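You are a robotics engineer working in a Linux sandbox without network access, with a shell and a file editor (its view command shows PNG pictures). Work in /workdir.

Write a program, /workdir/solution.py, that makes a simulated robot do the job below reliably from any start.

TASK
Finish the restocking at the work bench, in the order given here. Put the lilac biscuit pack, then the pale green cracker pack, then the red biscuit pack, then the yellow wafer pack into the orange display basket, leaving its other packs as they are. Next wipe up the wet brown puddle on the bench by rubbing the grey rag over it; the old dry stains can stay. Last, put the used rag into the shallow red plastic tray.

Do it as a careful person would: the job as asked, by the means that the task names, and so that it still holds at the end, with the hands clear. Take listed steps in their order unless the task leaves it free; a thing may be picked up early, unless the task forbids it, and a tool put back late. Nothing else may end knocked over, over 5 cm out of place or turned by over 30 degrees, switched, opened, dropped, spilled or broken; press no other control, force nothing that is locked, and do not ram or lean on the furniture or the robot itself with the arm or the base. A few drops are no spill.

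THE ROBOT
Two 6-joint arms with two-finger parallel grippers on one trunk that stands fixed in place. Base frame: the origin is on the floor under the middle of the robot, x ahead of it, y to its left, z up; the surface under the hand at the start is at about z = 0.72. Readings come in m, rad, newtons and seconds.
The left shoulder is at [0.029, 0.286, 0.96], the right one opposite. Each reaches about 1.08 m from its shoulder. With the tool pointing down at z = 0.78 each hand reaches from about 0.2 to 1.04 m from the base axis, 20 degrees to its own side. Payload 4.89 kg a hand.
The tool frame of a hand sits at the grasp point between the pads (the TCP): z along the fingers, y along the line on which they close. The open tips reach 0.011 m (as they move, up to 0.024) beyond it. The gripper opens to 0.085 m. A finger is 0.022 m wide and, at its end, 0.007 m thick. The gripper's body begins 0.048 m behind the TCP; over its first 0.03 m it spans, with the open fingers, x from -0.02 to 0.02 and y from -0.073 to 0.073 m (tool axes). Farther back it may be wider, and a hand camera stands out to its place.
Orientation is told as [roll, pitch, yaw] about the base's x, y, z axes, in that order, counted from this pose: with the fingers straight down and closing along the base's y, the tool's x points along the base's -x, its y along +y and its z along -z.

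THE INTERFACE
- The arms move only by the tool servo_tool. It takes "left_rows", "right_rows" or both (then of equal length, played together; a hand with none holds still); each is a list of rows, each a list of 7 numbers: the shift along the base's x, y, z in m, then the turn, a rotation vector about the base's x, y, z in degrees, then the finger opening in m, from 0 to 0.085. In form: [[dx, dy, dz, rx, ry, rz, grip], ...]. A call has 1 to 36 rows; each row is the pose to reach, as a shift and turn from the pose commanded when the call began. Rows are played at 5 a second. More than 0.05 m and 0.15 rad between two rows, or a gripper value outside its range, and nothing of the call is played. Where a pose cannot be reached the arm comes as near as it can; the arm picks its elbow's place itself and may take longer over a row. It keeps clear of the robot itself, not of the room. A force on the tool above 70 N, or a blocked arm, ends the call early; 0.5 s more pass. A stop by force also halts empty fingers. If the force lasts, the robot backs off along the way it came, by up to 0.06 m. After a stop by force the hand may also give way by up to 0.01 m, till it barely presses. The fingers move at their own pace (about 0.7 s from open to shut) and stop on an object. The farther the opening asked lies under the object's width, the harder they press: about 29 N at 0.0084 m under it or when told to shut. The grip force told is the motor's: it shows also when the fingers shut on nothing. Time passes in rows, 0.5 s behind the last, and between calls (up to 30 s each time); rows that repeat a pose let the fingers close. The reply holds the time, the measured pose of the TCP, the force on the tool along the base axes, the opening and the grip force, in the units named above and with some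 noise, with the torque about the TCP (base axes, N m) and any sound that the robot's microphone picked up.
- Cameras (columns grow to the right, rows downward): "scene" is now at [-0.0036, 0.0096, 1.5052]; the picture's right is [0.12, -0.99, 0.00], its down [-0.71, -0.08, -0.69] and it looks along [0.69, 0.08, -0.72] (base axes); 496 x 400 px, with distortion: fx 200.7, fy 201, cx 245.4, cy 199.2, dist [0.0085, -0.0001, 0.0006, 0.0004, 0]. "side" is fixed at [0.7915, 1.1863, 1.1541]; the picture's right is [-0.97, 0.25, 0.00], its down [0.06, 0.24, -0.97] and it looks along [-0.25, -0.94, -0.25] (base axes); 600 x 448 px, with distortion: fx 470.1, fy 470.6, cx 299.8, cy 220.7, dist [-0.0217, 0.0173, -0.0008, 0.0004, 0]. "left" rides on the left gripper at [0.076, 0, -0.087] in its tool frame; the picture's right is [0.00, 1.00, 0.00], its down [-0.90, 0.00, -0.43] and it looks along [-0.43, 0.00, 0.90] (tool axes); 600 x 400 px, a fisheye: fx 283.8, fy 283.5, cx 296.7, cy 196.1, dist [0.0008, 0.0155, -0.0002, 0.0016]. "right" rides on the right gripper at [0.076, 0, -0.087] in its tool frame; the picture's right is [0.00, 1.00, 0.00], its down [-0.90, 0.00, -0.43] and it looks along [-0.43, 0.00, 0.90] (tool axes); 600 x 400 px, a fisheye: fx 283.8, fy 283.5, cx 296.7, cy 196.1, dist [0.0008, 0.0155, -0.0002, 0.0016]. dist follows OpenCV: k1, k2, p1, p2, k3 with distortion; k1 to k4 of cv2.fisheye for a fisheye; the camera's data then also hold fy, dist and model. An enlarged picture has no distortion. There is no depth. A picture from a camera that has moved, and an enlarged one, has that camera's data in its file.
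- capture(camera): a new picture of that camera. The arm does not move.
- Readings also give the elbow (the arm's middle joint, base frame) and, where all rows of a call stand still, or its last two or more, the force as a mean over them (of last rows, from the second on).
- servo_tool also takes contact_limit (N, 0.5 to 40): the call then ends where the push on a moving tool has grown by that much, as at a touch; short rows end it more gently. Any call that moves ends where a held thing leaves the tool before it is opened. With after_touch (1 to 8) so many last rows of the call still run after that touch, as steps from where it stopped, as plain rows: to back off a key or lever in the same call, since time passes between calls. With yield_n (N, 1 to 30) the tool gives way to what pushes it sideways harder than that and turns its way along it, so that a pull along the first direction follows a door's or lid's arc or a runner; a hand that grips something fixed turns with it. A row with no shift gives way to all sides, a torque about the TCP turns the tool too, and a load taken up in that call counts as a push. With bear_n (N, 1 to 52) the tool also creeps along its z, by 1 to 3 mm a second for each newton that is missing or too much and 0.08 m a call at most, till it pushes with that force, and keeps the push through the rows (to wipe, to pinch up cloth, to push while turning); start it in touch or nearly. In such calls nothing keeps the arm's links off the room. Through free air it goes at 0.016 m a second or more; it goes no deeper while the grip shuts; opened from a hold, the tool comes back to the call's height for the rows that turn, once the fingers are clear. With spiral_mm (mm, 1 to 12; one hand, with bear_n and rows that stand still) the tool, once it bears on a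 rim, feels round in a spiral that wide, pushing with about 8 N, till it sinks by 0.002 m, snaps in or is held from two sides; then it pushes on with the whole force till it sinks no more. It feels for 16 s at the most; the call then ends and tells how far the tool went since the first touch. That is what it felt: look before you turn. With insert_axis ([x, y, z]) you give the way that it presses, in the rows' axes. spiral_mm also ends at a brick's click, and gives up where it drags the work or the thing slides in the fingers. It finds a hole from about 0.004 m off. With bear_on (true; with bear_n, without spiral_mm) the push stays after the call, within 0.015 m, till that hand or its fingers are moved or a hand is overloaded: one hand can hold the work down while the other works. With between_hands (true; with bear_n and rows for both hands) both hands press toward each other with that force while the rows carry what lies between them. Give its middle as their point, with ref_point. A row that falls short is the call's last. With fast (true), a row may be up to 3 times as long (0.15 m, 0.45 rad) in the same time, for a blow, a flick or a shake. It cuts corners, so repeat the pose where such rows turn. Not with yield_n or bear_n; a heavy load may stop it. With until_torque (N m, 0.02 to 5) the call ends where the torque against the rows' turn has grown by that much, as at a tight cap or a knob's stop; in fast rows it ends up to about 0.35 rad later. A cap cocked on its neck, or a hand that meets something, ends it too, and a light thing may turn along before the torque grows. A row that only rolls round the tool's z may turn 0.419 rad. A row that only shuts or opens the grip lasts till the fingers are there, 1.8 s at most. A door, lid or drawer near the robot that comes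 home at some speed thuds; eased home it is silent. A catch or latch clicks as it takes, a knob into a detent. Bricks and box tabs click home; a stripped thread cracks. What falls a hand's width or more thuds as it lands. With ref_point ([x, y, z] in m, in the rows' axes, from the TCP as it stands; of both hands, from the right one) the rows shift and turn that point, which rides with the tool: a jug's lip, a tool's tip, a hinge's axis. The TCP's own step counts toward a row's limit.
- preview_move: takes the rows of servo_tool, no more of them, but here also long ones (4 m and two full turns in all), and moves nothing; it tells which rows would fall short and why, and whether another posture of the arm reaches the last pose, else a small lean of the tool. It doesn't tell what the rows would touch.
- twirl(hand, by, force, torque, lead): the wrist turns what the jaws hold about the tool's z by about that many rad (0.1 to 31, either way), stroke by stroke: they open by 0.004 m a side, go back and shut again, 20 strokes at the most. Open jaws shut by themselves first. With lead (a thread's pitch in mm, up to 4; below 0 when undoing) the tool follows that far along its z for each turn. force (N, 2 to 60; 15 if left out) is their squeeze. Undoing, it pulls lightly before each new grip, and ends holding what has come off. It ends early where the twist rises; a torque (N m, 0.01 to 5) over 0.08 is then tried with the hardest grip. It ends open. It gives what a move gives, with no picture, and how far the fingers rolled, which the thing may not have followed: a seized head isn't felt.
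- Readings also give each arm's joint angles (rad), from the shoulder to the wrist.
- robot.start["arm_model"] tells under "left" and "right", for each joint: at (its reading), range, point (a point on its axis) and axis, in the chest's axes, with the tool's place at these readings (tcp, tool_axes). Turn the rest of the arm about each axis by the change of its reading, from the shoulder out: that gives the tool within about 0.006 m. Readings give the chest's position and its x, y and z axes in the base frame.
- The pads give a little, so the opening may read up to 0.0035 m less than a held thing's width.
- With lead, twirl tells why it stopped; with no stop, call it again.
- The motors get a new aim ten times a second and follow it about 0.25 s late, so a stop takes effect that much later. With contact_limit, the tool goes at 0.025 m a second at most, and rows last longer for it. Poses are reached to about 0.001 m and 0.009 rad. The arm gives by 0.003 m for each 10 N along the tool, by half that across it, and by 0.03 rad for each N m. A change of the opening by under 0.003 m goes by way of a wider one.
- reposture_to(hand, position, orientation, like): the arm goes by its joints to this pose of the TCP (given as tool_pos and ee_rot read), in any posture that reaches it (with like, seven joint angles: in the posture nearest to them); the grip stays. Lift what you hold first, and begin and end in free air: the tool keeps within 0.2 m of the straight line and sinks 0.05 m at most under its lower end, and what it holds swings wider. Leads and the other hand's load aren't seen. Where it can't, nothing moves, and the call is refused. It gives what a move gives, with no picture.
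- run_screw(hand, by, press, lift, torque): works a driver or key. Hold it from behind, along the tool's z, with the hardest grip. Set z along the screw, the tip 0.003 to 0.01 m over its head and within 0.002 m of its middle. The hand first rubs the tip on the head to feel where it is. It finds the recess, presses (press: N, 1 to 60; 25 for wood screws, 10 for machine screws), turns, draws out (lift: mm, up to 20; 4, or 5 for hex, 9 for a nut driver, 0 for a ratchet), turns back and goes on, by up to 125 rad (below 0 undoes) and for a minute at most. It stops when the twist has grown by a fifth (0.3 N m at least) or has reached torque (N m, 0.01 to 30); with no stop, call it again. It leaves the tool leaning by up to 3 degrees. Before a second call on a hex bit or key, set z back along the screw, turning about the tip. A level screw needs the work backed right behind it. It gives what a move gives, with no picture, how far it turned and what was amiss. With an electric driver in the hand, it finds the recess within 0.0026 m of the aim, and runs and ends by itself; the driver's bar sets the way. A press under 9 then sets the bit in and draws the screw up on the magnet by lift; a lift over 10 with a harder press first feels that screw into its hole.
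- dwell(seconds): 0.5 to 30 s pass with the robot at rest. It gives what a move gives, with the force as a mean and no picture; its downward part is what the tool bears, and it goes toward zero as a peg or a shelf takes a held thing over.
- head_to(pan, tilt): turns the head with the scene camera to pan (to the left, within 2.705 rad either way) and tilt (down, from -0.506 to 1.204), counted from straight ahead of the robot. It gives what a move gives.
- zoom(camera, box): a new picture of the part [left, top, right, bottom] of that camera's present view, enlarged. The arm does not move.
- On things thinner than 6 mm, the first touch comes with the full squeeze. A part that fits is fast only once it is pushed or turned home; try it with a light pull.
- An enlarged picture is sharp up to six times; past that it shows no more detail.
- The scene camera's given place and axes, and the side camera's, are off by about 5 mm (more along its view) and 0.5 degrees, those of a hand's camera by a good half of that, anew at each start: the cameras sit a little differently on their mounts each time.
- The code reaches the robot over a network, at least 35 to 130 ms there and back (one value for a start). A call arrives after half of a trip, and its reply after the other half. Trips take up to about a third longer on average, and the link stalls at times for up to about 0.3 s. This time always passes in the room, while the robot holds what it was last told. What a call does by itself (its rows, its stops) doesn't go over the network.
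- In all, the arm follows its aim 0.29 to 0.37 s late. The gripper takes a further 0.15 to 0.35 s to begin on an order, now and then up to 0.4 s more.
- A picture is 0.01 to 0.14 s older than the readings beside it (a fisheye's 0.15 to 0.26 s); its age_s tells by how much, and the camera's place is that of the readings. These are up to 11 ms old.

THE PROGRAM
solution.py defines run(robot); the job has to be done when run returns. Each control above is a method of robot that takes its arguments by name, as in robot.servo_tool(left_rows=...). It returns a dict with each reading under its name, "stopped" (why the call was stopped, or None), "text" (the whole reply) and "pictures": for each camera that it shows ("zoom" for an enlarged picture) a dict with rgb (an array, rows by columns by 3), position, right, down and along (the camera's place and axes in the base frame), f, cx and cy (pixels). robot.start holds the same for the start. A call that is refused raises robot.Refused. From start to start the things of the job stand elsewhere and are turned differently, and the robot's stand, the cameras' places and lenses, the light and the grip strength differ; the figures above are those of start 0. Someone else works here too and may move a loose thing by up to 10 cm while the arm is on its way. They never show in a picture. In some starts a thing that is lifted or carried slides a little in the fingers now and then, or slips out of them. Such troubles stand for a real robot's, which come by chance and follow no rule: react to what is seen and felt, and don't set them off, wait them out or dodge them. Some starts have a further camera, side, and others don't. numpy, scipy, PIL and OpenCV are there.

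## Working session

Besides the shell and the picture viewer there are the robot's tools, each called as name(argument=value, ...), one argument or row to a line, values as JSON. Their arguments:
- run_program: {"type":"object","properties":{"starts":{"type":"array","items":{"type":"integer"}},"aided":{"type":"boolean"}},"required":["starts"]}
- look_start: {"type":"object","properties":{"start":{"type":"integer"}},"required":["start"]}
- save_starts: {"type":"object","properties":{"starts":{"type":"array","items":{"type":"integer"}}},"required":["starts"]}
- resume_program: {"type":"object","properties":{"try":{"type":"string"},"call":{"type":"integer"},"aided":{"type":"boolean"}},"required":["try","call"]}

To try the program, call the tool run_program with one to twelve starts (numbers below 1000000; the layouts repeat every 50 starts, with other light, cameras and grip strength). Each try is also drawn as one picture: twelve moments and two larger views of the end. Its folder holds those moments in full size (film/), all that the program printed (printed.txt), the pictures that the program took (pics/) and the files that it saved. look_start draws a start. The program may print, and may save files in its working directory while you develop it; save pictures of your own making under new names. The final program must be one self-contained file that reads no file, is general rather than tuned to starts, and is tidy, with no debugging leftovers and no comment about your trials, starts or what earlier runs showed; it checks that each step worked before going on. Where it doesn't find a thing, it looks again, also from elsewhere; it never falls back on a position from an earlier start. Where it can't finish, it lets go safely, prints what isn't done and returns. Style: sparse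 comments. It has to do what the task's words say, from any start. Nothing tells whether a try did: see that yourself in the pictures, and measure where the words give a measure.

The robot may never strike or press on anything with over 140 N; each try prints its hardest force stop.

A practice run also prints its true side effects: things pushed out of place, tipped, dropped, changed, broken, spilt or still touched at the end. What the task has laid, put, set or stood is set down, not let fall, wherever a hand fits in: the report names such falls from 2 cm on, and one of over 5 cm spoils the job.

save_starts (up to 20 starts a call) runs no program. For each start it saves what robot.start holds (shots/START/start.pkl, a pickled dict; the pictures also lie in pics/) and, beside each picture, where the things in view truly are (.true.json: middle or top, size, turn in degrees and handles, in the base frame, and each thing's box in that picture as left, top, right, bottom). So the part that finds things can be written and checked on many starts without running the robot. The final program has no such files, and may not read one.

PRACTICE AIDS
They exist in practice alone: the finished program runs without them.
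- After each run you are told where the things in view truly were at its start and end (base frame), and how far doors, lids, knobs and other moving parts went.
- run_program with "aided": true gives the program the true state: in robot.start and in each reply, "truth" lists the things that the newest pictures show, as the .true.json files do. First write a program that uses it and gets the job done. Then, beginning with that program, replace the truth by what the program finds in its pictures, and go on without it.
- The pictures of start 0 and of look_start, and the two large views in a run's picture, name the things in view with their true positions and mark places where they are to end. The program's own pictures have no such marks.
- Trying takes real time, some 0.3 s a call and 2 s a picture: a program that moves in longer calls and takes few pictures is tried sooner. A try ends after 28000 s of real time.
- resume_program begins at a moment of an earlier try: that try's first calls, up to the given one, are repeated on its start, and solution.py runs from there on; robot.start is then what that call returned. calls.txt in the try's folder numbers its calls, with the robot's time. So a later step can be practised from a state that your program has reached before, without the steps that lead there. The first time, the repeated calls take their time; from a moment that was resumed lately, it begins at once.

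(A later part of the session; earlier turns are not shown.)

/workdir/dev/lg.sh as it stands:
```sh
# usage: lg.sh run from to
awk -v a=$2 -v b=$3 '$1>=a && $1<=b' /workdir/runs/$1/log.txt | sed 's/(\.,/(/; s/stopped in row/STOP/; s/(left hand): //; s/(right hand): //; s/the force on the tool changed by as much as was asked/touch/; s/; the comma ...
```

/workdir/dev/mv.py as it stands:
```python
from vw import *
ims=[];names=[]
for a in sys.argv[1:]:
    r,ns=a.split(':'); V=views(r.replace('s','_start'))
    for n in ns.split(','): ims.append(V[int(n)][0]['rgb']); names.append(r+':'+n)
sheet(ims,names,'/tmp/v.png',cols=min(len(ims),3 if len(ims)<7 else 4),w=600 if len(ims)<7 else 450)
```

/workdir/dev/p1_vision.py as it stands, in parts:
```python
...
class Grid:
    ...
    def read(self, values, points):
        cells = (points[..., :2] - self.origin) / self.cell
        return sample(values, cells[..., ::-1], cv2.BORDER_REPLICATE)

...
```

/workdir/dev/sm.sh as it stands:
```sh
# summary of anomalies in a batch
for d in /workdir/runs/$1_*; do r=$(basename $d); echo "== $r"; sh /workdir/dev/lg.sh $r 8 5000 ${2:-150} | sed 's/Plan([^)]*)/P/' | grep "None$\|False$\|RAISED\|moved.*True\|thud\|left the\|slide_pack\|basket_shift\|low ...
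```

View /tmp/v.png

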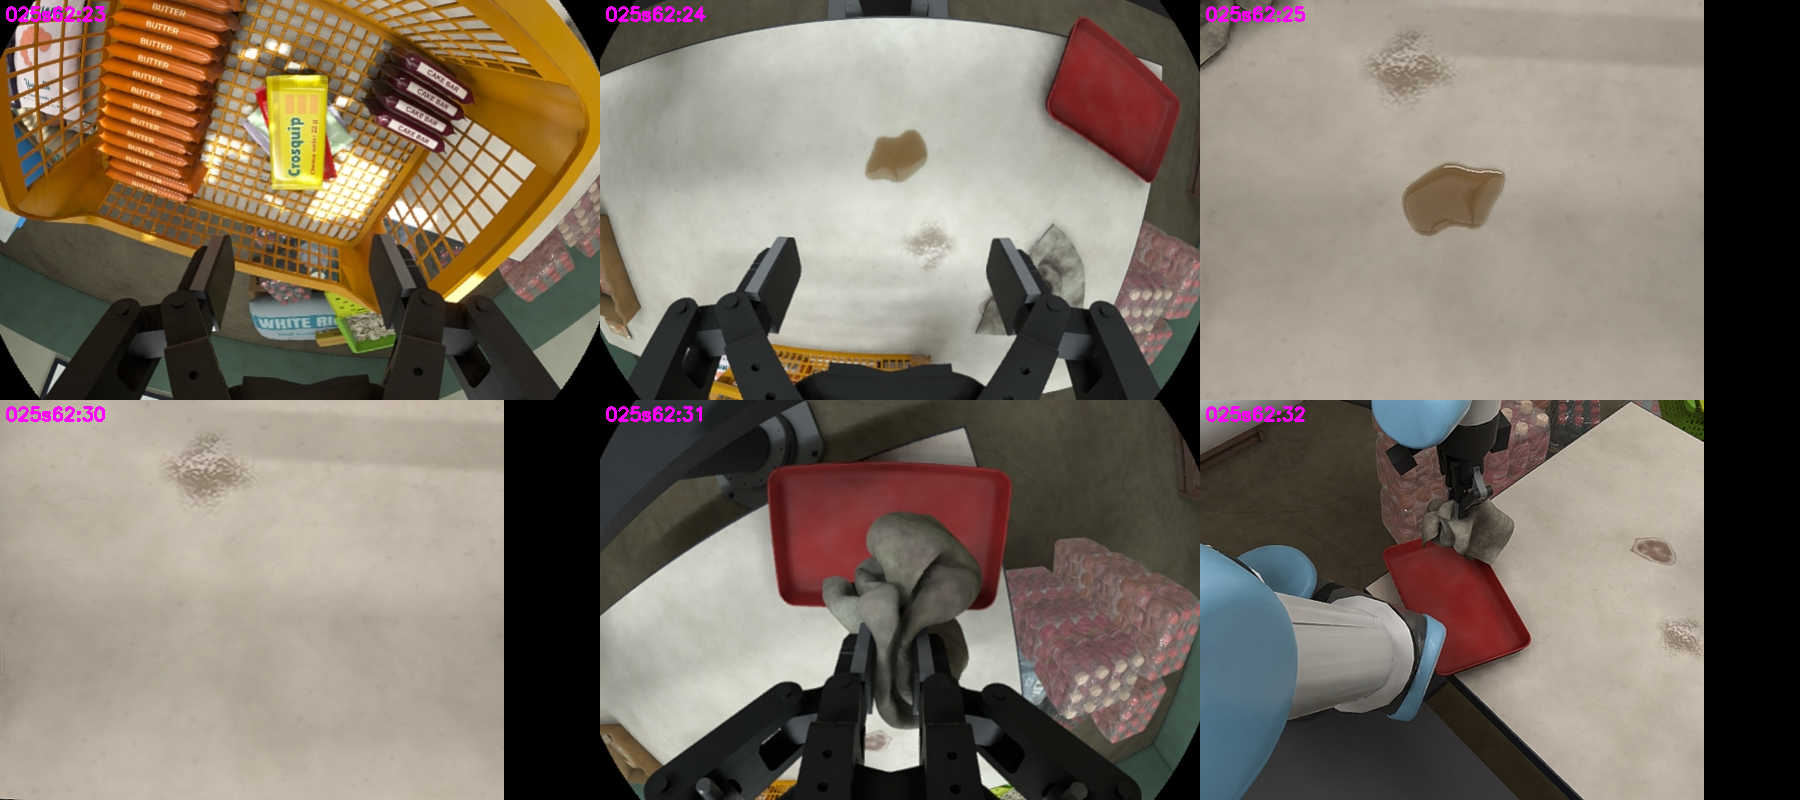

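run_program(
  starts=[63,64,65,66,67,68,69,70,71,72,84,85],
)

```text
start 63: the program ran to its end; ended at 267 s after 107 calls; force stops 0; side effects: none; picture: runs/026_start63/film.png
truly, at the start (base frame, m): tea biscuit pack middle [0.651, -0.188, 0.725], turned 71.0 degrees; cracker pack middle [0.532, -0.14, 0.725], turned -19.0 degrees; cream biscuit pack middle [0.399, -0.499, 0.727], turned 124.0 degrees; wafer pack middle [0.609, -0.403, 0.725], turned 153.0 degrees; dust rag middle [0.726, 0.287, 0.733], its own corners [[0.728, 0.264, 0.723], [0.596, 0.292, 0.723], [0.79, 0.419, 0.724], [0.815, 0.186, 0.725]], 62% lying open; red tray top [0.415, 0.247, 0.724], turned 26.0 degrees
truly, at the end (base frame, m): tea biscuit pack middle [0.957, -0.054, 0.731], turned 93.0 degrees; cracker pack middle [0.959, -0.055, 0.742], turned -133.0 degrees; cream biscuit pack middle [0.956, -0.055, 0.754], turned 29.0 degrees; wafer pack middle [0.962, -0.055, 0.765], turned 176.0 degrees; dust rag middle [0.421, 0.26, 0.746], its own corners [[0.434, 0.244, 0.731], [0.368, 0.256, 0.726], [0.419, 0.254, 0.727], [0.501, 0.222, 0.728]], 27% lying open; red tray top [0.415, 0.247, 0.724], turned 26.0 degrees; sponge middle [0.42, -0.82, 0.736]; crisp bag middle [0.725, -0.69, 0.745], turned 94.0 degrees

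start 64: the program ran to its end; ended at 287 s after 118 calls; force stops 0; side effects: none; picture: runs/026_start64/film.png
truly, at the start (base frame, m): tea biscuit pack middle [0.568, -0.059, 0.725], turned -106.0 degrees; orange display basket top [1.01, 0.018, 0.726], turned 90.0 degrees; cracker pack middle [0.363, -0.041, 0.725], turned -36.0 degrees; cream biscuit pack middle [0.337, -0.29, 0.727], turned 69.0 degrees; wafer pack middle [0.664, -0.033, 0.725], turned 92.0 degrees; dust rag middle [0.726, 0.387, 0.733], its own corners [[0.728, 0.364, 0.723], [0.596, 0.392, 0.723], [0.79, 0.519, 0.724], [0.815, 0.286, 0.725]], 62% lying open; red tray top [0.406, 0.424, 0.724], turned -168.0 degrees
truly, at the end (base frame, m): tea biscuit pack middle [0.958, 0.041, 0.731], turned -88.0 degrees; orange display basket top [1.01, 0.018, 0.726], turned 90.0 degrees; cracker pack middle [0.961, 0.041, 0.742], turned -73.0 degrees; cream biscuit pack middle [0.96, 0.04, 0.754], turned -171.0 degrees; wafer pack middle [1.047, 0.117, 0.73], turned 169.0 degrees; dust rag middle [0.414, 0.431, 0.748], its own corners [[0.416, 0.408, 0.732], [0.369, 0.444, 0.726], [0.403, 0.436, 0.727], [0.472, 0.377, 0.729]], 25% lying open; red tray top [0.406, 0.424, 0.724], turned -168.0 degrees; sponge middle [0.42, -0.72, 0.736]; plastic tray middle [0.406, 0.424, 0.734], turned -168.0 degrees; crisp bag middle [0.725, -0.59, 0.745], turned 94.0 degrees; cake bar middle [0.65, -0.75, 0.733], turned 96.0 degrees; cardboard tray middle [0.726, -0.665, 0.759], turned 90.0 degrees

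start 65: the program ran to its end; ended at 318 s after 122 calls; force stops 0; side effects: none; picture: runs/026_start65/film.png
truly, at the start (base frame, m): tea biscuit pack middle [0.734, 0.057, 0.725], turned -51.0 degrees; orange display basket top [1.01, 0.018, 0.726], turned 90.0 degrees; cracker pack middle [0.46, -0.253, 0.725], turned -125.0 degrees; cream biscuit pack middle [0.397, -0.398, 0.727], turned 166.0 degrees; wafer pack middle [0.722, -0.293, 0.725], turned -4.0 degrees; dust rag middle [0.726, 0.387, 0.733], its own corners [[0.728, 0.364, 0.723], [0.596, 0.393, 0.723], [0.79, 0.52, 0.724], [0.815, 0.287, 0.725]], 62% lying open; red tray top [0.389, 0.456, 0.724], turned 101.0 degrees
truly, at the end (base frame, m): tea biscuit pack middle [0.956, 0.041, 0.731], turned -76.0 degrees; cracker pack middle [0.96, 0.041, 0.742], turned -74.0 degrees; cream biscuit pack middle [0.955, 0.043, 0.754], turned -159.0 degrees; wafer pack middle [0.968, 0.045, 0.765], turned 22.0 degrees; dust rag middle [0.38, 0.468, 0.744], its own corners [[0.385, 0.476, 0.738], [0.389, 0.411, 0.727], [0.391, 0.484, 0.727], [0.424, 0.537, 0.727]], 28% lying open; red tray top [0.389, 0.456, 0.724], turned 101.0 degrees; plastic tray middle [0.389, 0.456, 0.734], turned 101.0 degrees; sponge middle [0.42, -0.72, 0.736]; crisp bag middle [0.725, -0.59, 0.745], turned 94.0 degrees; cake bar middle [0.65, -0.75, 0.733], turned 96.0 degrees; cardboard tray middle [0.726, -0.665, 0.759], turned 90.0 degrees

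start 66: the program ran to its end; ended at 358 s after 139 calls; force stops 0; side effects: cracker was dropped, not set down; cracker pack was let fall 10 cm into its place; picture: runs/026_start66/film.png
truly, at the start (base frame, m): tea biscuit pack middle [0.645, -0.1, 0.725], turned 123.0 degrees; orange display basket top [0.91, -0.082, 0.726], turned 90.0 degrees; cracker pack middle [0.455, -0.425, 0.725], turned 178.0 degrees; cream biscuit pack middle [0.308, -0.084, 0.727], turned 75.0 degrees; wafer pack middle [0.583, -0.329, 0.725], turned -164.0 degrees; dust rag middle [0.626, 0.287, 0.733], its own corners [[0.628, 0.264, 0.723], [0.496, 0.293, 0.723], [0.69, 0.42, 0.724], [0.715, 0.187, 0.725]], 62% lying open; red tray top [0.342, 0.409, 0.724], turned -88.0 degrees
truly, at the end (base frame, m): tea biscuit pack middle [0.966, -0.021, 0.731], turned -142.0 degrees; cracker pack middle [0.869, -0.057, 0.731], turned -88.0 degrees; cream biscuit pack middle [0.959, -0.022, 0.743], turned 40.0 degrees; wafer pack middle [0.959, -0.023, 0.754], turned -144.0 degrees; dust rag middle [0.329, 0.425, 0.746], its own corners [[0.376, 0.426, 0.735], [0.298, 0.371, 0.727], [0.348, 0.414, 0.727], [0.412, 0.503, 0.732]], 32% lying open; red tray top [0.342, 0.409, 0.724], turned -88.0 degrees; crisp bag middle [0.625, -0.69, 0.745], turned 94.0 degrees; plastic tray middle [0.342, 0.409, 0.734], turned -88.0 degrees; cardboard tray middle [0.626, -0.765, 0.759], turned 90.0 degrees; sponge middle [0.32, -0.82, 0.736]

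start 67: the program ran to its end; ended at 280 s after 110 calls; force stops 0; side effects: none; picture: runs/026_start67/film.png
truly, at the start (base frame, m): tea biscuit pack middle [0.747, -0.278, 0.725], turned -154.0 degrees; orange display basket top [0.924, 0.012, 0.726], turned 2.0 degrees; cracker pack middle [0.446, -0.215, 0.725], turned 36.0 degrees; cream biscuit pack middle [0.388, -0.395, 0.727], turned 129.0 degrees; wafer pack middle [0.762, -0.424, 0.725], turned 119.0 degrees; dust rag middle [0.726, 0.337, 0.733], its own corners [[0.728, 0.314, 0.723], [0.596, 0.343, 0.723], [0.79, 0.47, 0.724], [0.815, 0.237, 0.725]], 62% lying open; red tray top [0.417, 0.353, 0.724], turned -153.0 degrees
truly, at the end (base frame, m): tea biscuit pack middle [0.956, -0.044, 0.731], turned -176.0 degrees; orange display basket top [0.924, 0.012, 0.726], turned 2.0 degrees; cracker pack middle [0.95, 0.073, 0.731], turned 5.0 degrees; cream biscuit pack middle [0.967, -0.05, 0.743], turned 2.0 degrees; wafer pack middle [0.966, -0.051, 0.754], turned -180.0 degrees; dust rag middle [0.434, 0.361, 0.746], its own corners [[0.448, 0.361, 0.739], [0.36, 0.341, 0.727], [0.412, 0.368, 0.726], [0.499, 0.311, 0.733]], 29% lying open; red tray top [0.417, 0.353, 0.724], turned -153.0 degrees; sponge middle [0.42, -0.77, 0.736]; plastic tray middle [0.417, 0.353, 0.734], turned -153.0 degrees; crisp bag middle [0.725, -0.64, 0.745], turned 94.0 degrees; cardboard tray middle [0.726, -0.715, 0.759], turned 90.0 degrees

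start 68: the program ran to its end; ended at 260 s after 107 calls; force stops 0; side effects: none; picture: runs/026_start68/film.png
truly, at the start (base frame, m): tea biscuit pack middle [0.668, 0.047, 0.725], turned -13.0 degrees; orange display basket top [0.96, -0.082, 0.726], turned 90.0 degrees; cracker pack middle [0.466, -0.509, 0.725], turned -120.0 degrees; cream biscuit pack middle [0.388, -0.362, 0.727], turned -16.0 degrees; wafer pack middle [0.566, -0.184, 0.725], turned 167.0 degrees; dust rag middle [0.676, 0.287, 0.733], its own corners [[0.678, 0.264, 0.723], [0.546, 0.293, 0.723], [0.74, 0.42, 0.724], [0.765, 0.187, 0.725]], 62% lying open; red tray top [0.377, 0.413, 0.724], turned -21.0 degrees
truly, at the end (base frame, m): tea biscuit pack middle [0.953, -0.05, 0.731], turned -28.0 degrees; cracker pack middle [0.948, -0.043, 0.742], turned -116.0 degrees; cream biscuit pack middle [0.949, -0.044, 0.754], turned -145.0 degrees; wafer pack middle [0.951, -0.044, 0.765], turned 30.0 degrees; dust rag middle [0.39, 0.408, 0.746], its own corners [[0.39, 0.387, 0.737], [0.334, 0.452, 0.728], [0.4, 0.398, 0.728], [0.41, 0.322, 0.729]], 27% lying open; red tray top [0.377, 0.413, 0.724], turned -21.0 degrees; plastic tray middle [0.377, 0.413, 0.734], turned -21.0 degrees; crisp bag middle [0.675, -0.69, 0.745], turned 94.0 degrees; sponge middle [0.37, -0.82, 0.736]; cardboard tray middle [0.676, -0.765, 0.759], turned 90.0 degrees

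start 69: the program ran to its end; ended at 401 s after 158 calls; force stops 0; side effects: none; picture: runs/026_start69/film.png
truly, at the start (base frame, m): tea biscuit pack middle [0.615, 0.055, 0.725], turned 16.0 degrees; orange display basket top [0.91, 0.018, 0.726], turned 90.0 degrees; cracker pack middle [0.353, -0.352, 0.725], turned -49.0 degrees; cream biscuit pack middle [0.458, -0.118, 0.727], turned -155.0 degrees; wafer pack middle [0.493, -0.38, 0.725], turned 14.0 degrees; dust rag middle [0.626, 0.387, 0.733], its own corners [[0.628, 0.364, 0.723], [0.496, 0.392, 0.723], [0.69, 0.519, 0.724], [0.715, 0.286, 0.725]], 62% lying open; red tray top [0.324, 0.369, 0.724], turned 90.0 degrees; cake bar middle [0.789, 0.151, 0.752], turned 90.0 degrees
truly, at the end (base frame, m): tea biscuit pack middle [0.964, 0.124, 0.731], turned 151.0 degrees; cracker pack middle [0.915, 0.052, 0.731], turned -47.0 degrees; cream biscuit pack middle [0.915, 0.052, 0.743], turned 179.0 degrees; wafer pack middle [0.959, 0.121, 0.741], turned -10.0 degrees; dust rag middle [0.324, 0.381, 0.746], its own corners [[0.34, 0.401, 0.743], [0.313, 0.308, 0.726], [0.333, 0.375, 0.727], [0.399, 0.427, 0.733]], 28% lying open; red tray top [0.324, 0.369, 0.724], turned 90.0 degrees; crisp bag middle [0.625, -0.59, 0.745], turned 94.0 degrees; cardboard tray middle [0.626, -0.665, 0.759], turned 90.0 degrees; cake bar middle [0.55, -0.75, 0.733], turned 96.0 degrees; sponge middle [0.32, -0.72, 0.736]; plastic tray middle [0.324, 0.369, 0.734], turned 90.0 degrees; sandwich biscuit pack middle [0.7, -0.745, 0.731], turned 94.0 degrees

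start 70: the program ran to its end; ended at 273 s after 110 calls; force stops 0; side effects: none; picture: runs/026_start70/film.png
truly, at the start (base frame, m): tea biscuit pack middle [0.673, -0.163, 0.725], turned -114.0 degrees; orange display basket top [0.96, -0.032, 0.726], turned 90.0 degrees; cracker pack middle [0.437, -0.045, 0.725], turned 73.0 degrees; cream biscuit pack middle [0.374, -0.295, 0.727], turned 106.0 degrees; wafer pack middle [0.555, -0.369, 0.725], turned -25.0 degrees; dust rag middle [0.676, 0.337, 0.733], its own corners [[0.678, 0.314, 0.723], [0.546, 0.342, 0.723], [0.74, 0.469, 0.724], [0.765, 0.236, 0.725]], 62% lying open; red tray top [0.398, 0.451, 0.724], turned 169.0 degrees
truly, at the end (base frame, m): tea biscuit pack middle [0.937, 0.002, 0.731], turned 130.0 degrees; orange display basket top [0.96, -0.032, 0.726], turned 90.0 degrees; cracker pack middle [0.935, 0.003, 0.742], turned 131.0 degrees; cream biscuit pack middle [0.991, 0.079, 0.732], turned 136.0 degrees; wafer pack middle [0.934, 0.004, 0.752], turned 38.0 degrees; dust rag middle [0.408, 0.454, 0.749], its own corners [[0.405, 0.43, 0.737], [0.349, 0.486, 0.728], [0.398, 0.441, 0.726], [0.439, 0.385, 0.727]], 23% lying open; red tray top [0.398, 0.451, 0.724], turned 169.0 degrees; plastic tray middle [0.398, 0.451, 0.734], turned 169.0 degrees; crisp bag middle [0.675, -0.64, 0.745], turned 94.0 degrees; sponge middle [0.37, -0.77, 0.736]; cardboard tray middle [0.676, -0.715, 0.759], turned 90.0 degrees; cake bar middle [0.6, -0.8, 0.733], turned 96.0 degrees

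start 71: the program ran to its end; ended at 283 s after 119 calls; force stops 0; side effects: none; picture: runs/026_start71/film.png
truly, at the start (base frame, m): tea biscuit pack middle [0.639, -0.026, 0.725], turned 128.0 degrees; orange display basket top [1.01, -0.032, 0.726], turned 90.0 degrees; cracker pack middle [0.354, -0.345, 0.725], turned 170.0 degrees; cream biscuit pack middle [0.358, -0.195, 0.727], turned -47.0 degrees; wafer pack middle [0.71, -0.302, 0.725], turned -123.0 degrees; dust rag middle [0.726, 0.337, 0.733], its own corners [[0.728, 0.314, 0.723], [0.596, 0.342, 0.723], [0.79, 0.469, 0.724], [0.815, 0.236, 0.725]], 62% lying open; red tray top [0.474, 0.293, 0.724], turned 94.0 degrees; plastic tray middle [0.474, 0.293, 0.734], turned 94.0 degrees; crisp bag middle [0.725, -0.64, 0.745], turned 94.0 degrees
truly, at the end (base frame, m): tea biscuit pack middle [0.967, -0.007, 0.731], turned 88.0 degrees; cracker pack middle [0.965, -0.009, 0.742], turned 90.0 degrees; cream biscuit pack middle [0.963, -0.004, 0.754], turned -150.0 degrees; wafer pack middle [0.963, -0.002, 0.765], turned -149.0 degrees; dust rag middle [0.476, 0.282, 0.744], its own corners [[0.45, 0.263, 0.734], [0.491, 0.347, 0.727], [0.479, 0.283, 0.727], [0.406, 0.198, 0.73]], 31% lying open; red tray top [0.474, 0.293, 0.724], turned 94.0 degrees; sponge middle [0.42, -0.77, 0.736]; crisp bag middle [0.725, -0.64, 0.745], turned 94.0 degrees; plastic tray middle [0.474, 0.293, 0.734], turned 94.0 degrees; cardboard tray middle [0.726, -0.715, 0.759], turned 90.0 degrees

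start 72: the program ran to its end; ended at 262 s after 105 calls; force stops 0; side effects: none; picture: runs/026_start72/film.png
truly, at the start (base frame, m): tea biscuit pack middle [0.548, -0.041, 0.725], turned -57.0 degrees; orange display basket top [0.96, -0.032, 0.726], turned 90.0 degrees; cracker pack middle [0.385, -0.425, 0.725], turned 74.0 degrees; cream biscuit pack middle [0.377, -0.026, 0.727], turned 99.0 degrees; wafer pack middle [0.531, -0.376, 0.725], turned -99.0 degrees; dust rag middle [0.676, 0.337, 0.733], its own corners [[0.678, 0.314, 0.723], [0.546, 0.342, 0.723], [0.74, 0.469, 0.724], [0.765, 0.236, 0.725]], 62% lying open; red tray top [0.393, 0.428, 0.724], turned 78.0 degrees; crisp bag middle [0.675, -0.64, 0.745], turned 94.0 degrees
truly, at the end (base frame, m): tea biscuit pack middle [0.94, 0.004, 0.731], turned -122.0 degrees; cracker pack middle [0.938, 0.004, 0.742], turned 130.0 degrees; cream biscuit pack middle [1.001, 0.071, 0.732], turned 148.0 degrees; wafer pack middle [0.995, 0.073, 0.743], turned -49.0 degrees; dust rag middle [0.389, 0.441, 0.746], its own corners [[0.404, 0.459, 0.738], [0.375, 0.372, 0.727], [0.398, 0.441, 0.727], [0.466, 0.479, 0.728]], 26% lying open; red tray top [0.393, 0.428, 0.724], turned 78.0 degrees; plastic tray middle [0.393, 0.428, 0.734], turned 78.0 degrees; crisp bag middle [0.675, -0.64, 0.745], turned 94.0 degrees; sponge middle [0.37, -0.77, 0.736]; cardboard tray middle [0.676, -0.715, 0.759], turned 90.0 degrees; cake bar middle [0.6, -0.8, 0.733], turned 96.0 degrees

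start 84: the program ran to its end; ended at 248 s after 106 calls; force stops 0; side effects: none; picture: runs/026_start84/film.png
truly, at the start (base frame, m): tea biscuit pack middle [0.536, -0.1, 0.725], turned -36.0 degrees; orange display basket top [0.906, -0.047, 0.726], turned 175.0 degrees; cracker pack middle [0.455, -0.264, 0.725], turned 4.0 degrees; cream biscuit pack middle [0.315, -0.208, 0.727], turned 72.0 degrees; wafer pack middle [0.601, -0.443, 0.725], turned 151.0 degrees; dust rag middle [0.676, 0.287, 0.733], its own corners [[0.678, 0.264, 0.723], [0.546, 0.293, 0.723], [0.74, 0.42, 0.724], [0.765, 0.187, 0.725]], 62% lying open; red tray top [0.388, 0.372, 0.724], turned -163.0 degrees
truly, at the end (base frame, m): tea biscuit pack middle [0.882, -0.022, 0.731], turned -2.0 degrees; orange display basket top [0.906, -0.047, 0.726], turned 175.0 degrees; cracker pack middle [0.882, -0.106, 0.731], turned -4.0 degrees; cream biscuit pack middle [0.872, -0.022, 0.743], turned 57.0 degrees; wafer pack middle [0.793, 0.012, 0.73], turned -97.0 degrees; dust rag middle [0.386, 0.382, 0.746], its own corners [[0.392, 0.361, 0.734], [0.338, 0.391, 0.726], [0.404, 0.368, 0.727], [0.503, 0.352, 0.731]], 31% lying open; red tray top [0.388, 0.372, 0.724], turned -163.0 degrees; plastic tray middle [0.388, 0.372, 0.734], turned -163.0 degrees; crisp bag middle [0.675, -0.69, 0.745], turned 94.0 degrees; sponge middle [0.37, -0.82, 0.736]; cardboard tray middle [0.676, -0.765, 0.759], turned 90.0 degrees

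start 85: the program ran to its end; ended at 264 s after 109 calls; force stops 0; side effects: none; picture: runs/026_start85/film.png
truly, at the start (base frame, m): tea biscuit pack middle [0.609, 0.09, 0.725], turned 63.0 degrees; orange display basket top [0.945, -0.001, 0.726], turned 180.0 degrees; cracker pack middle [0.348, -0.437, 0.725], turned -158.0 degrees; cream biscuit pack middle [0.46, -0.416, 0.727], turned -73.0 degrees; wafer pack middle [0.541, -0.069, 0.725], turned -50.0 degrees; dust rag middle [0.676, 0.337, 0.733], its own corners [[0.678, 0.314, 0.723], [0.546, 0.343, 0.723], [0.74, 0.47, 0.724], [0.765, 0.237, 0.725]], 62% lying open; red tray top [0.368, 0.366, 0.724], turned 43.0 degrees
truly, at the end (base frame, m): tea biscuit pack middle [0.918, 0.051, 0.731], turned 0.0 degrees; orange display basket top [0.945, -0.001, 0.726], turned 180.0 degrees; cracker pack middle [0.923, -0.052, 0.731], turned 6.0 degrees; cream biscuit pack middle [0.83, 0.045, 0.732], turned -90.0 degrees; wafer pack middle [0.83, 0.045, 0.743], turned -67.0 degrees; dust rag middle [0.37, 0.375, 0.742], its own corners [[0.38, 0.309, 0.727], [0.321, 0.381, 0.726], [0.383, 0.372, 0.727], [0.477, 0.365, 0.736]], 34% lying open; red tray top [0.368, 0.366, 0.724], turned 43.0 degrees; crisp bag middle [0.675, -0.64, 0.745], turned 94.0 degrees; sponge middle [0.37, -0.77, 0.736]; plastic tray middle [0.368, 0.366, 0.734], turned 43.0 degrees; cardboard tray middle [0.676, -0.715, 0.759], turned 90.0 degrees; cake bar middle [0.6, -0.8, 0.733], turned 96.0 degrees
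```

```bash
cd /workdir/dev && sh sm.sh 026 | grep -v "dark red"; cat ../runs/026_start66/printed.txt | tail -5; sh lg.sh 026_start66 55 190 210
```

```text
== 026_start63
== 026_start64
 116.5   play left 27  [0.637 0.002 0.957] [0.010 0.277 -1.297] err38 F [-1.4, -0.6, 0.8] w 0.0 19.2 heard: thud STOP 27 the held thing left the tool
 116.5 lay (red,P(0.2772,-0.0012)) RAISED Lost()
== 026_start65
  34.7 pick (lilac,P) -> None
  81.8 slide_pack (lilac) -> True
== 026_start66
  85.7   play right 9  [0.871 -0.060 0.864] [-0.007 0.014 -1.497] err95 F [0.5, 0.7, 0.5] w 0.0107 2.0 heard: thud STOP 6 the held thing left the tool
  85.7 lay (green,P(0.0204,0.0002)) RAISED Lost()
  95.4 find_on_bench (V13,green,0.4500,.,None) -> None
 152.3 slide_pack (green) -> True
== 026_start67
== 026_start68
== 026_start69
  87.0   play left 7  [0.880 0.050 0.946] [0.005 0.077 2.346] err16 F [-0.5, -1.4, 1.0] w 0.0214 2.0 STOP 7 the held thing left the tool
  87.0 lay (green,P(0.0784,-0.0006)) RAISED Lost()
  95.1 find_on_bench (V12,green,0.4500,.,None) -> None
 143.1 slide_pack (green) -> True
 211.6   play left 9  [0.909 0.054 0.795] [0.000 -0.049 0.029] err10 F [-0.8, 0.0, -0.2] w 0.0376 2.4 STOP 9 the held thing left the tool
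 211.6 lay (red,P(-0.0479,0.0011)) RAISED Lost()
 221.9 find_on_bench (V23,red,0.4500,.,None) -> None
 290.4 basket_has_moved (V31,[0.912 0.021 1.583]) -> True
 292.8 basket_shift (left) -> 0.0066
== 026_start70
== 026_start71
  19.7 find_on_bench (V0,red,0.7500,.,None) -> None
  19.7 find_on_bench (V1,red,0.7500,.,None) -> None
 141.8   play right 19  [0.822 -0.158 0.959] [-0.005 0.305 -2.370] err184 F [-2.0, -0.5, 0.5] w 0.0002 25.8 heard: thud STOP 14 the held thing left th
 141.8 lay (yellow,P(0.3072,0.0020)) RAISED Lost()
== 026_start72
== 026_start84
  16.5 find_on_bench (V0,red,0.7500,.,None) -> None
  16.5 find_on_bench (V1,red,0.7500,.,None) -> None
== 026_start85
  57.4   play right 12  [0.919 -0.045 0.944] [0.005 -0.253 0.661] err1 F [0.4, -0.7, -0.1] w 0.0755 0.1
  57.4 shows_at (V9,lilac,[0.964 -0.022 0.662],0.7370) -> True
  57.4 lay (lilac,P(-0.2485,-0.0088)) -> True
  57.4 plan (left,green) -> Plan(left lean13 sh5 spot[0.021 0.047 0.073] rpy[0.000 0.176 1.642] place[0.864 -0.055 0.750] clr18 sc10)
  57.4 plan (right,green) -> Plan(right lean1 sh-0 spot[0.024 0.040 -3.061] rpy[-0.001 0.020 -1.492] place[0.871 -0.059 0.745] clr19 sc14)
  67.2   play right 22  [0.578 -0.325 0.955] [0.000 -0.063 -1.939] err0 F [0.3, -0.3, 0.6] w 0.0852 0.1
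  71.5   play right 18  [0.454 -0.417 0.793] [-0.002 0.016 3.100] err2 F [0.7, 0.1, 0.0] w 0.0852 0.1
  71.5 find_on_bench (V10,green,0.4500,.,[0.452 -0.417 -0.040]) -> ([0.456 -0.426 -0.028],0.7200,0.9993,2.7274)
  73.7   play right 4  [0.454 -0.426 0.760] [0.007 0.023 3.117] err2 F [0.1, 1.1, -0.1] w 0.0852 0.0
  75.3   play right 5 {'contact_limit': 4} [0.455 -0.426 0.739] [0.005 0.023 3.117] err1 F [-0.3, 0.1, 0.1] w 0.0852 0.1
  75.3 find_on_bench (V11,green,0.4500,.,[0.456 -0.426 -0.028]) -> ([0.456 -0.426 -0.030],0.7200,0.9384,2.5538)
  78.2   play right 2  [0.456 -0.426 0.739] [0.007 0.023 3.117] err0 F [0.5, 0.7, 2.6] w 0.0675 24.6
  78.2 pick (green,P) -> (0.0204,0.0002)
  83.6   play right 24  [0.871 -0.060 0.942] [-0.008 0.017 -1.497] err2 F [0.5, 0.3, -0.4] w 0.0675 24.5
  83.6 inhand ([-0.000 0.001 -0.004],0,0.8094,1.8386)
  83.6 grip_in_hand (V12,green,(0.0204,0.0002),[0.871 -0.060 0.942],[-0.008 0.017 -1.497]) -> (0.0204,0.0006)
  83.6 basket_has_moved (V12,[0.912 -0.084 1.569]) -> False
  85.7   play right 9  [0.871 -0.060 0.864] [-0.007 0.014 -1.497] err95 F [0.5, 0.7, 0.5] w 0.0107 2.0 heard: thud STOP 6 the held thing left the tool
  85.7 lay (green,P(0.0204,0.0002)) RAISED Lost()
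  87.5   play right 2  [0.872 -0.060 0.863] [-0.012 0.016 -1.498] err2 F [0.8, -1.7, -0.3] w 0.0681 0.1
  89.6   play right 7  [0.867 -0.062 0.944] [-0.012 0.016 -1.498] err0 F [0.5, -0.6, 0.6] w 0.0681 0.1
  94.3   play right 20  [0.470 -0.561 1.070] [0.003 0.000 0.004] err1 F [0.0, 0.7, 0.2] w 0.0681 0.1
  95.4 find_on_bench (V13,green,0.4500,.,None) -> None
 100.9   play right 22  [0.838 -0.163 1.046] [0.000 0.176 2.646] err2 F [-0.5, 0.1, 0.1] w 0.0681 0.0
 102.7   play right 6  [0.899 -0.089 1.044] [-0.007 0.199 3.025] err1 F [-0.6, -0.2, -0.4] w 0.0681 0.1
 102.7 refine_basket (V14,[0.912 -0.084 1.569]) -> ([0.912 -0.083 1.571],0.9727)
 102.7 find_in_basket (V14,green,[0.912 -0.083 1.571]) -> ([0.808 -0.077 1.493],0.7260,0.8823,1.9721)
 102.7 locate (green) -> ([0.808 -0.077 1.493],0.7260,0.8823,1.9721)
 102.7 plan (left,green) -> Plan(left lean-10 sh16 spot[0.020 0.052 -3.077] rpy[0.005 -0.173 -1.507] place[0.861 -0.077 0.746] clr18 sc-94)
 102.7 plan (right,green) -> Plan(right lean-0 sh1 spot[0.023 0.047 0.060] rpy[-0.001 -0.007 1.631] place[0.865 -0.059 0.745] clr19 sc-91)
 102.7 plan_slide (left,green,arr(417, 681)) -> (left,[0.818 -0.077 0.764],[0.324 0.152 2.508],[0.046 0.020 0.000],0.0134,0.0296)
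 102.7 plan_slide (right,green,arr(417, 681)) -> (right,[0.810 -0.076 0.762],[-0.277 0.010 -2.410],[0.046 0.002 0.000],0.0170,0.0317)
 131.3   play right 22  [0.853 -0.145 1.003] [-0.129 0.107 0.433] err1 F [0.3, 0.2, 0.0] w 0.0 18.7
 136.1   play right 21  [0.822 -0.090 0.969] [-0.260 0.024 -2.035] err1 F [-0.4, -0.1, 0.0] w 0.0 18.0
 138.8   play right 10  [0.833 -0.074 0.816] [-0.278 0.009 -2.407] err1 F [0.4, -0.4, 0.2] w 0.0 18.5
 138.8 find_in_basket (V15,green,[0.912 -0.083 1.571]) -> ([0.809 -0.076 1.517],0.7260,0.6903,1.9664)
 143.0   play right 10 {'contact_limit': 3} [0.809 -0.076 0.782] [-0.278 0.009 -2.407] err1 F [0.7, 0.2, -0.6] w 0.0 18.8
 145.1   play right 10 {'contact_limit': 3} [0.810 -0.076 0.760] [-0.278 0.009 -2.407] err18 F [-0.4, 0.3, 1.3] w 0.0 18.3 STOP 8 touch
 149.9   play right 20 {'bear_n': 3} [0.856 -0.073 0.760] [-0.279 0.007 -2.407] err0 F [-1.4, 0.7, 3.2] w 0.0 18.0
 152.3   play right 9  [0.858 -0.072 0.860] [-0.272 0.014 -2.416] err3 F [-0.3, -1.3, -0.5] w 0.0 18.3
 152.3 find_in_basket (V16,green,[0.912 -0.083 1.571]) -> ([0.854 -0.074 1.514],0.7260,0.9313,2.3877)
 152.3 slide_pack (green) -> True
 155.6   play right 7  [0.851 -0.076 0.944] [-0.272 0.014 -2.417] err2 F [0.9, -1.0, 1.5] w 0.0 18.9
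 155.6 plan (left,green) -> Plan(left lean11 sh3 spot[0.022 0.042 0.108] rpy[-0.000 0.197 1.679] place[0.870 -0.055 0.747] clr17 sc9)
 155.6 plan (right,green) -> Plan(right lean7 sh-0 spot[0.023 0.044 0.043] rpy[-0.002 0.129 1.614] place[0.868 -0.058 0.746] clr19 sc11)
 165.4   play right 22  [0.849 -0.096 0.955] [-0.098 0.086 0.169] err1 F [0.1, 0.7, -0.3] w 0.0802 0.1
 169.9   play right 19  [0.855 -0.071 0.802] [0.003 0.129 1.515] err1 F [0.4, 0.0, -0.8] w 0.0802 0.1
 169.9 find_in_basket (V17,green,[0.912 -0.083 1.571]) -> ([0.853 -0.074 1.539],0.7260,0.9987,2.4447)
 173.3   play right 4  [0.852 -0.072 0.766] [-0.005 0.128 1.531] err1 F [-0.8, 0.0, -0.5] w 0.0802 0.0
 174.9   play right 5 {'contact_limit': 4} [0.852 -0.073 0.745] [-0.005 0.128 1.531] err2 F [0.0, -0.2, -0.2] w 0.0802 0.1
 174.9 find_in_basket (V18,green,[0.912 -0.083 1.571]) -> ([0.854 -0.076 1.548],0.7260,0.8557,1.9092)
 178.3   play right 2  [0.852 -0.073 0.745] [-0.005 0.128 1.531] err0 F [0.3, 0.7, 0.6] w 0.0675 24.9
 178.3 pick (green,P) -> (0.1271,0.0010)
 181.0   play right 10  [0.857 -0.063 0.945] [0.000 0.131 1.615] err1 F [1.0, 1.0, -0.6] w 0.0675 24.1
 181.0 inhand ([0.002 0.000 0.006],0,0.8013,2.1151)
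 181.0 grip_in_hand (V19,green,(0.1271,0.0010),[0.857 -0.063 0.945],[0.000 0.131 1.615]) -> (0.1271,-0.0008)
 181.0 basket_has_moved (V19,[0.912 -0.083 1.571]) -> False
 183.9   play right 9  [0.866 -0.060 0.770] [-0.002 0.129 1.615] err1 F [0.1, -0.2, -1.0] w 0.0675 24.0
 186.0   play right 8 {'contact_limit': 2.5} [0.869 -0.058 0.745] [-0.002 0.129 1.615] err11 F [-0.2, -0.2, 0.2] w 0.0675 24.9 STOP 8 touch
 186.0 lower (right,P) -> -0.0014
 187.3   play right 2  [0.869 -0.058 0.745] [-0.002 0.129 1.615] err0 F [0.1, 0.4, -0.1] w 0.0756 0.1
```

```bash
cd /workdir && ls runs/026_start66; grep -l -i "dropped\|let fall" runs/*/*.txt | head; echo; for f in runs/*/log.txt; do if grep -q "RAISED Lost" $f; then python3 - "$f" <<'E'
import sys,re
L=open(sys.argv[1]).read().split('\n')
for i,l in enumerate(L):
    if 'RAISED Lost' in l and ' lay (' in l:
        nxt=[m for m in L[i+1:i+80] if ' locate (' in m][:1]
        j=[k for k,m in enumerate(L[i+1:i+80]) if ' locate (' in m][:1]
        if j and 'find_in_basket' in L[i+j[0]] :
            prev=[m for m in L[max(0,i-4):i] if 'play' in m][-1:]
            print(sys.argv[1].split('/')[1], prev[0][:170] if prev else '', '|', nxt[0][:90])
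E
fi; done
```

```text
calls.txt
film
film.png
log.txt
pics
printed.txt
scene.pkl
solution.py
views.pkl

012_start35  410.2   play right 9 {'contact_limit': 2.5} [0.921 -0.056 0.774] [0.066 -0.131 -0.609] err20 F [0.8, 0.3, 0.3] w 0.0338 1.8 stopped in row 6 (right hand): the force on t |  426.4 locate (.,yellow) -> ([0.919 -0.035 2.534],0.7454,0.9974,2.6831)
015_start9  109.8   play right 25  [0.871 -0.086 0.953] [0.014 0.220 -2.531] err59 F [-2.3, -0.3, 1.3] w 0.0 0.0 heard: thud stopped in row 24 (right hand): the held thing left the  |  125.6 locate (.,red) -> ([0.919 -0.144 1.820],0.7820,1.0000,2.7467)
015_start9  182.1   play right 18  [0.911 -0.178 0.942] [0.002 0.313 -1.353] err104 F [-0.3, -0.4, 0.2] w 0.0 16.8 stopped in row 8 (right hand): the held thing left the tool; the c |  197.5 locate (.,red) -> ([0.915 -0.149 1.803],0.7820,1.0000,2.7260)
020_start34  176.7   play right 9  [0.795 0.006 0.776] [0.103 0.058 1.480] err1 F [-0.5, 0.0, 0.0] w 0.0048 1.7 stopped in row 9 (right hand): the held thing left the tool; the comma |  192.5 locate (.,red) -> ([0.788 0.008 1.487],0.7260,0.9902,2.7083)
020_start51  100.6   play left 9 {'contact_limit': 2.5} [0.890 0.001 0.758] [0.003 0.087 1.986] err24 F [2.0, 0.4, 10.9] w 0.0536 11.0 stopped in row 7 (left hand): the force on the  |  119.7 locate (.,green) -> ([0.867 -0.011 1.988],0.7260,0.6636,1.5995)
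026_start66   85.7   play right 9  [0.871 -0.060 0.864] [-0.007 0.014 -1.497] err95 F [0.5, 0.7, 0.5] w 0.0107 2.0 heard: thud stopped in row 6 (right hand): the held thing left the  |  102.7 locate (.,green) -> ([0.808 -0.077 1.493],0.7260,0.8823,1.9721)
026_start69   87.0   play left 7  [0.880 0.050 0.946] [0.005 0.077 2.346] err16 F [-0.5, -1.4, 1.0] w 0.0214 2.0 stopped in row 7 (left hand): the held thing left the tool; the comma |  102.8 locate (.,green) -> ([0.822 0.023 1.997],0.7260,0.8628,2.0390)
026_start69  211.6   play left 9  [0.909 0.054 0.795] [0.000 -0.049 0.029] err10 F [-0.8, 0.0, -0.2] w 0.0376 2.4 stopped in row 9 (left hand): the held thing left the tool; the comm |  229.9 locate (.,red) -> ([0.909 0.063 2.986],0.7402,0.9984,2.7148)
```

```bash
cd /workdir/dev && python3 mv.py 026s66:12,14,15,17,19,20; sed -n 30,42p ../runs/026_start66/calls.txt | cut -c1-260
```

```text
30 75.3 s servo_tool
31 75.4 s capture
32 78.2 s servo_tool
33 83.6 s servo_tool
34 83.7 s capture
35 85.7 s servo_tool
36 87.5 s servo_tool
37 89.6 s servo_tool
38 94.3 s servo_tool
39 95.4 s head_to
40 95.5 s capture
41 95.5 s zoom
42 100.9 s servo_tool
```

View /tmp/v.png

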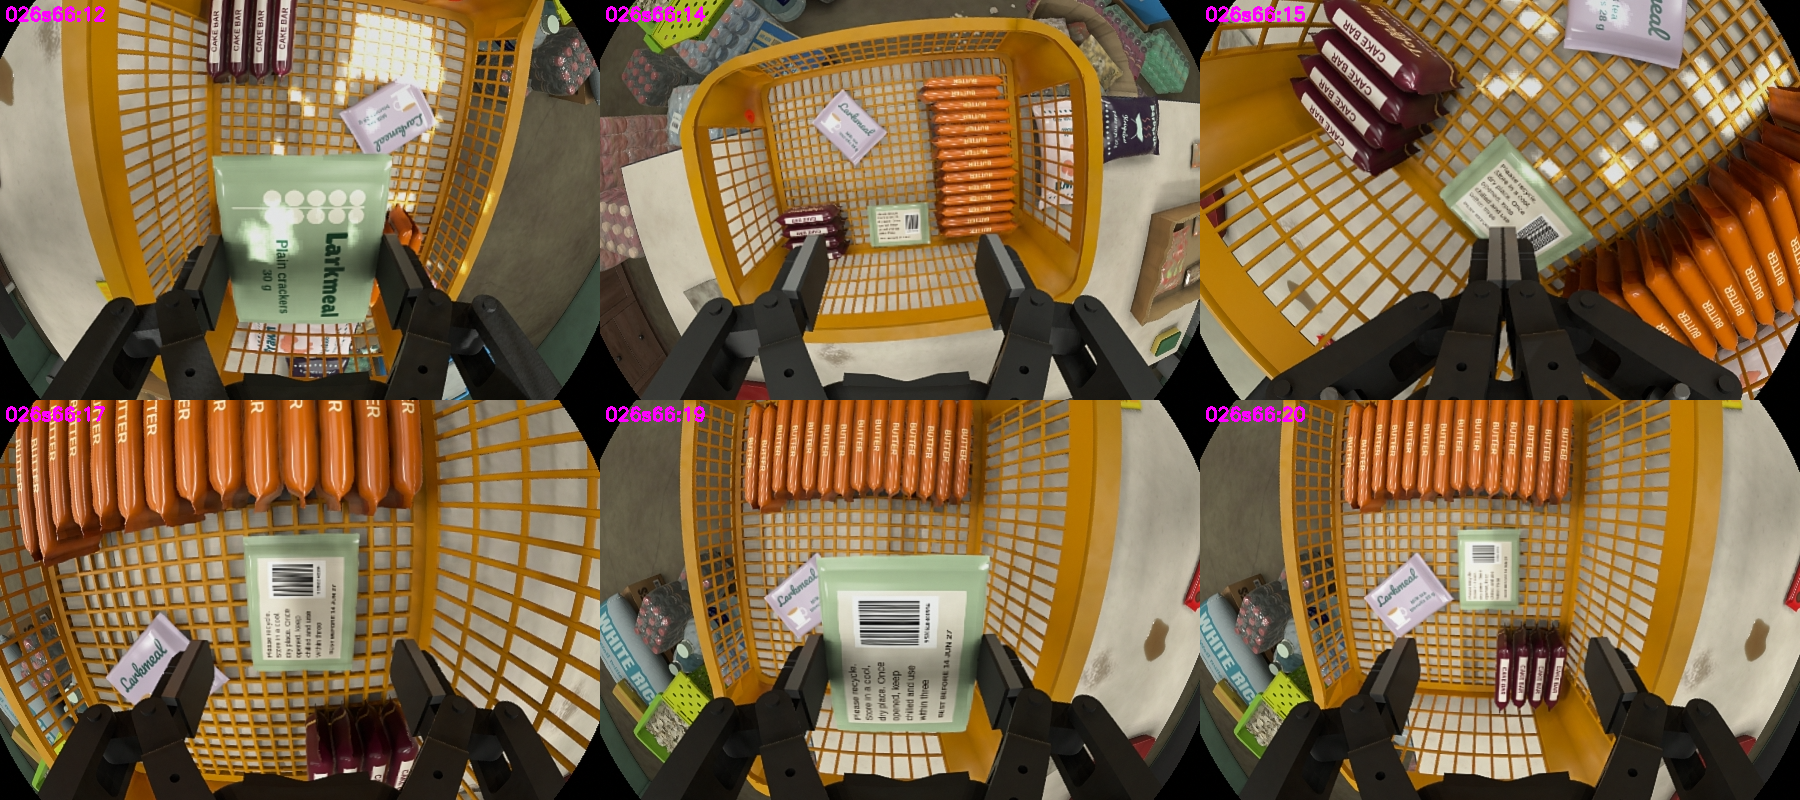

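```bash
cd /workdir && cp solution.py /tmp/solution_debug.py && printf 'def run(robot):\n    robot.dwell(seconds=2)\n' > solution.py; grep -n " 8[3-9]\.\| 9[0-1]\." runs/026_start69/calls.txt; cd dev; sh lg.sh 026_start69 70 90 200;  sh lg.sh 026_start69 143 185 200
```

```text
33:33 85.2 s servo_tool
34:34 87.0 s servo_tool
35:35 89.1 s servo_tool
  71.8   play left 14  [0.355 -0.354 0.794] [-0.005 0.077 -0.846] err1 F [-0.7, -0.4, 0.0] w 0.085 0.1
  71.8 find_on_bench (V10,green,0.4500,.,[0.355 -0.353 2.293]) -> ([0.352 -0.351 2.299],0.7200,0.9971,2.8610)
  73.9   play left 4  [0.352 -0.351 0.759] [0.002 0.084 -0.845] err1 F [-0.5, -0.3, -1.5] w 0.085 0.1
  75.6   play left 5 {'contact_limit': 4} [0.353 -0.351 0.738] [0.002 0.084 -0.845] err1 F [-0.7, -0.2, -0.3] w 0.085 0.1
  75.6 find_on_bench (V11,green,0.4500,.,[0.352 -0.351 2.299]) -> ([0.352 -0.351 2.300],0.7200,0.9545,2.6427)
  78.8   play left 2  [0.353 -0.351 0.739] [0.002 0.084 -0.845] err0 F [0.6, -1.0, 1.6] w 0.0676 40.9
  78.8 pick (green,P) -> (0.0784,-0.0006)
  85.2   play left 28  [0.799 -0.015 0.947] [0.000 0.078 1.876] err2 F [0.5, 0.6, 0.2] w 0.0676 40.5
  87.0   play left 7  [0.880 0.050 0.946] [0.005 0.077 2.346] err16 F [-0.5, -1.4, 1.0] w 0.0214 2.0 STOP 7 the held thing left the tool
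  87.0 lay (green,P(0.0784,-0.0006)) RAISED Lost()
  89.1   play left 2  [0.880 0.051 0.945] [0.009 0.075 2.342] err1 F [-0.3, 0.8, 0.0] w 0.0681 0.0
 143.1   play left 9  [0.845 0.029 0.862] [0.012 -0.187 -2.611] err1 F [0.1, 0.3, 1.0] w 0.0001 32.1
 143.1 find_in_basket (V15,green,[0.912 0.019 1.579]) -> ([0.849 0.031 2.000],0.7260,0.9739,2.3765)
 143.1 slide_pack (green) -> True
 146.5   play left 7  [0.831 0.036 0.944] [0.012 -0.187 -2.611] err1 F [-0.5, -0.4, -0.2] w 0.0001 32.4
 146.5 plan (left,green) -> Plan(left lean-7 sh-0 spot[0.031 -0.003 -2.390] rpy[-0.000 -0.122 -0.811] place[0.913 0.051 0.746] clr22 sc14)
 146.5 plan (right,green) -> Plan(right lean-11 sh1 spot[0.032 0.016 -0.387] rpy[-0.019 -0.191 1.195] place[0.894 0.049 0.747] clr22 sc11)
 156.0   play left 22  [0.882 0.040 0.963] [0.007 -0.155 0.028] err1 F [0.0, 0.0, -1.0] w 0.0801 0.1
 161.3   play left 23  [0.851 0.028 0.801] [-0.004 -0.120 1.997] err1 F [0.2, 1.1, 0.5] w 0.0801 0.1
 161.3 find_in_basket (V16,green,[0.912 0.019 1.579]) -> ([0.850 0.029 2.008],0.7260,0.9719,2.5261)
 164.4   play left 4  [0.851 0.028 0.766] [0.005 -0.125 2.006] err1 F [0.2, -0.5, -0.5] w 0.0801 0.1
 166.1   play left 5 {'contact_limit': 4} [0.851 0.028 0.746] [0.005 -0.125 2.006] err1 F [0.7, -0.1, -0.2] w 0.0801 0.1
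 166.1 find_in_basket (V17,green,[0.912 0.019 1.579]) -> ([0.850 0.028 2.007],0.7260,0.8812,2.2076)
 169.5   play left 2  [0.851 0.028 0.746] [0.002 -0.125 2.005] err1 F [-0.4, -0.3, 3.2] w 0.0673 40.6
 169.5 pick (green,P) -> (-0.1238,0.0010)
 175.8   play left 28  [0.895 0.059 0.944] [-0.001 -0.129 -0.761] err1 F [-0.4, -0.6, -0.5] w 0.0673 41.1
 177.1   play left 3  [0.896 0.059 0.944] [0.002 -0.117 -0.812] err1 F [0.0, 0.8, 0.9] w 0.0673 40.2
 177.1 inhand ([-0.001 0.001 0.003],0,0.8165,2.1637)
 177.1 grip_in_hand (V18,green,(-0.1238,0.0010),[0.896 0.059 0.944],[0.002 -0.117 -0.812]) -> (-0.1238,0.0017)
 177.1 basket_has_moved (V18,[0.912 0.019 1.579]) -> False
 180.0   play left 9  [0.910 0.053 0.770] [0.002 -0.117 -0.812] err2 F [0.2, 0.5, -0.4] w 0.0673 40.2
 182.1   play left 8 {'contact_limit': 2.5} [0.913 0.051 0.747] [0.000 -0.117 -0.812] err13 F [-0.5, 0.4, 1.7] w 0.0673 40.1 STOP 8 touch
 182.1 lower (left,P) -> 0.0007
 183.5   play left 2  [0.913 0.052 0.747] [0.000 -0.117 -0.812] err1 F [0.1, 0.5, 0.1] w 0.0753 0.0
```

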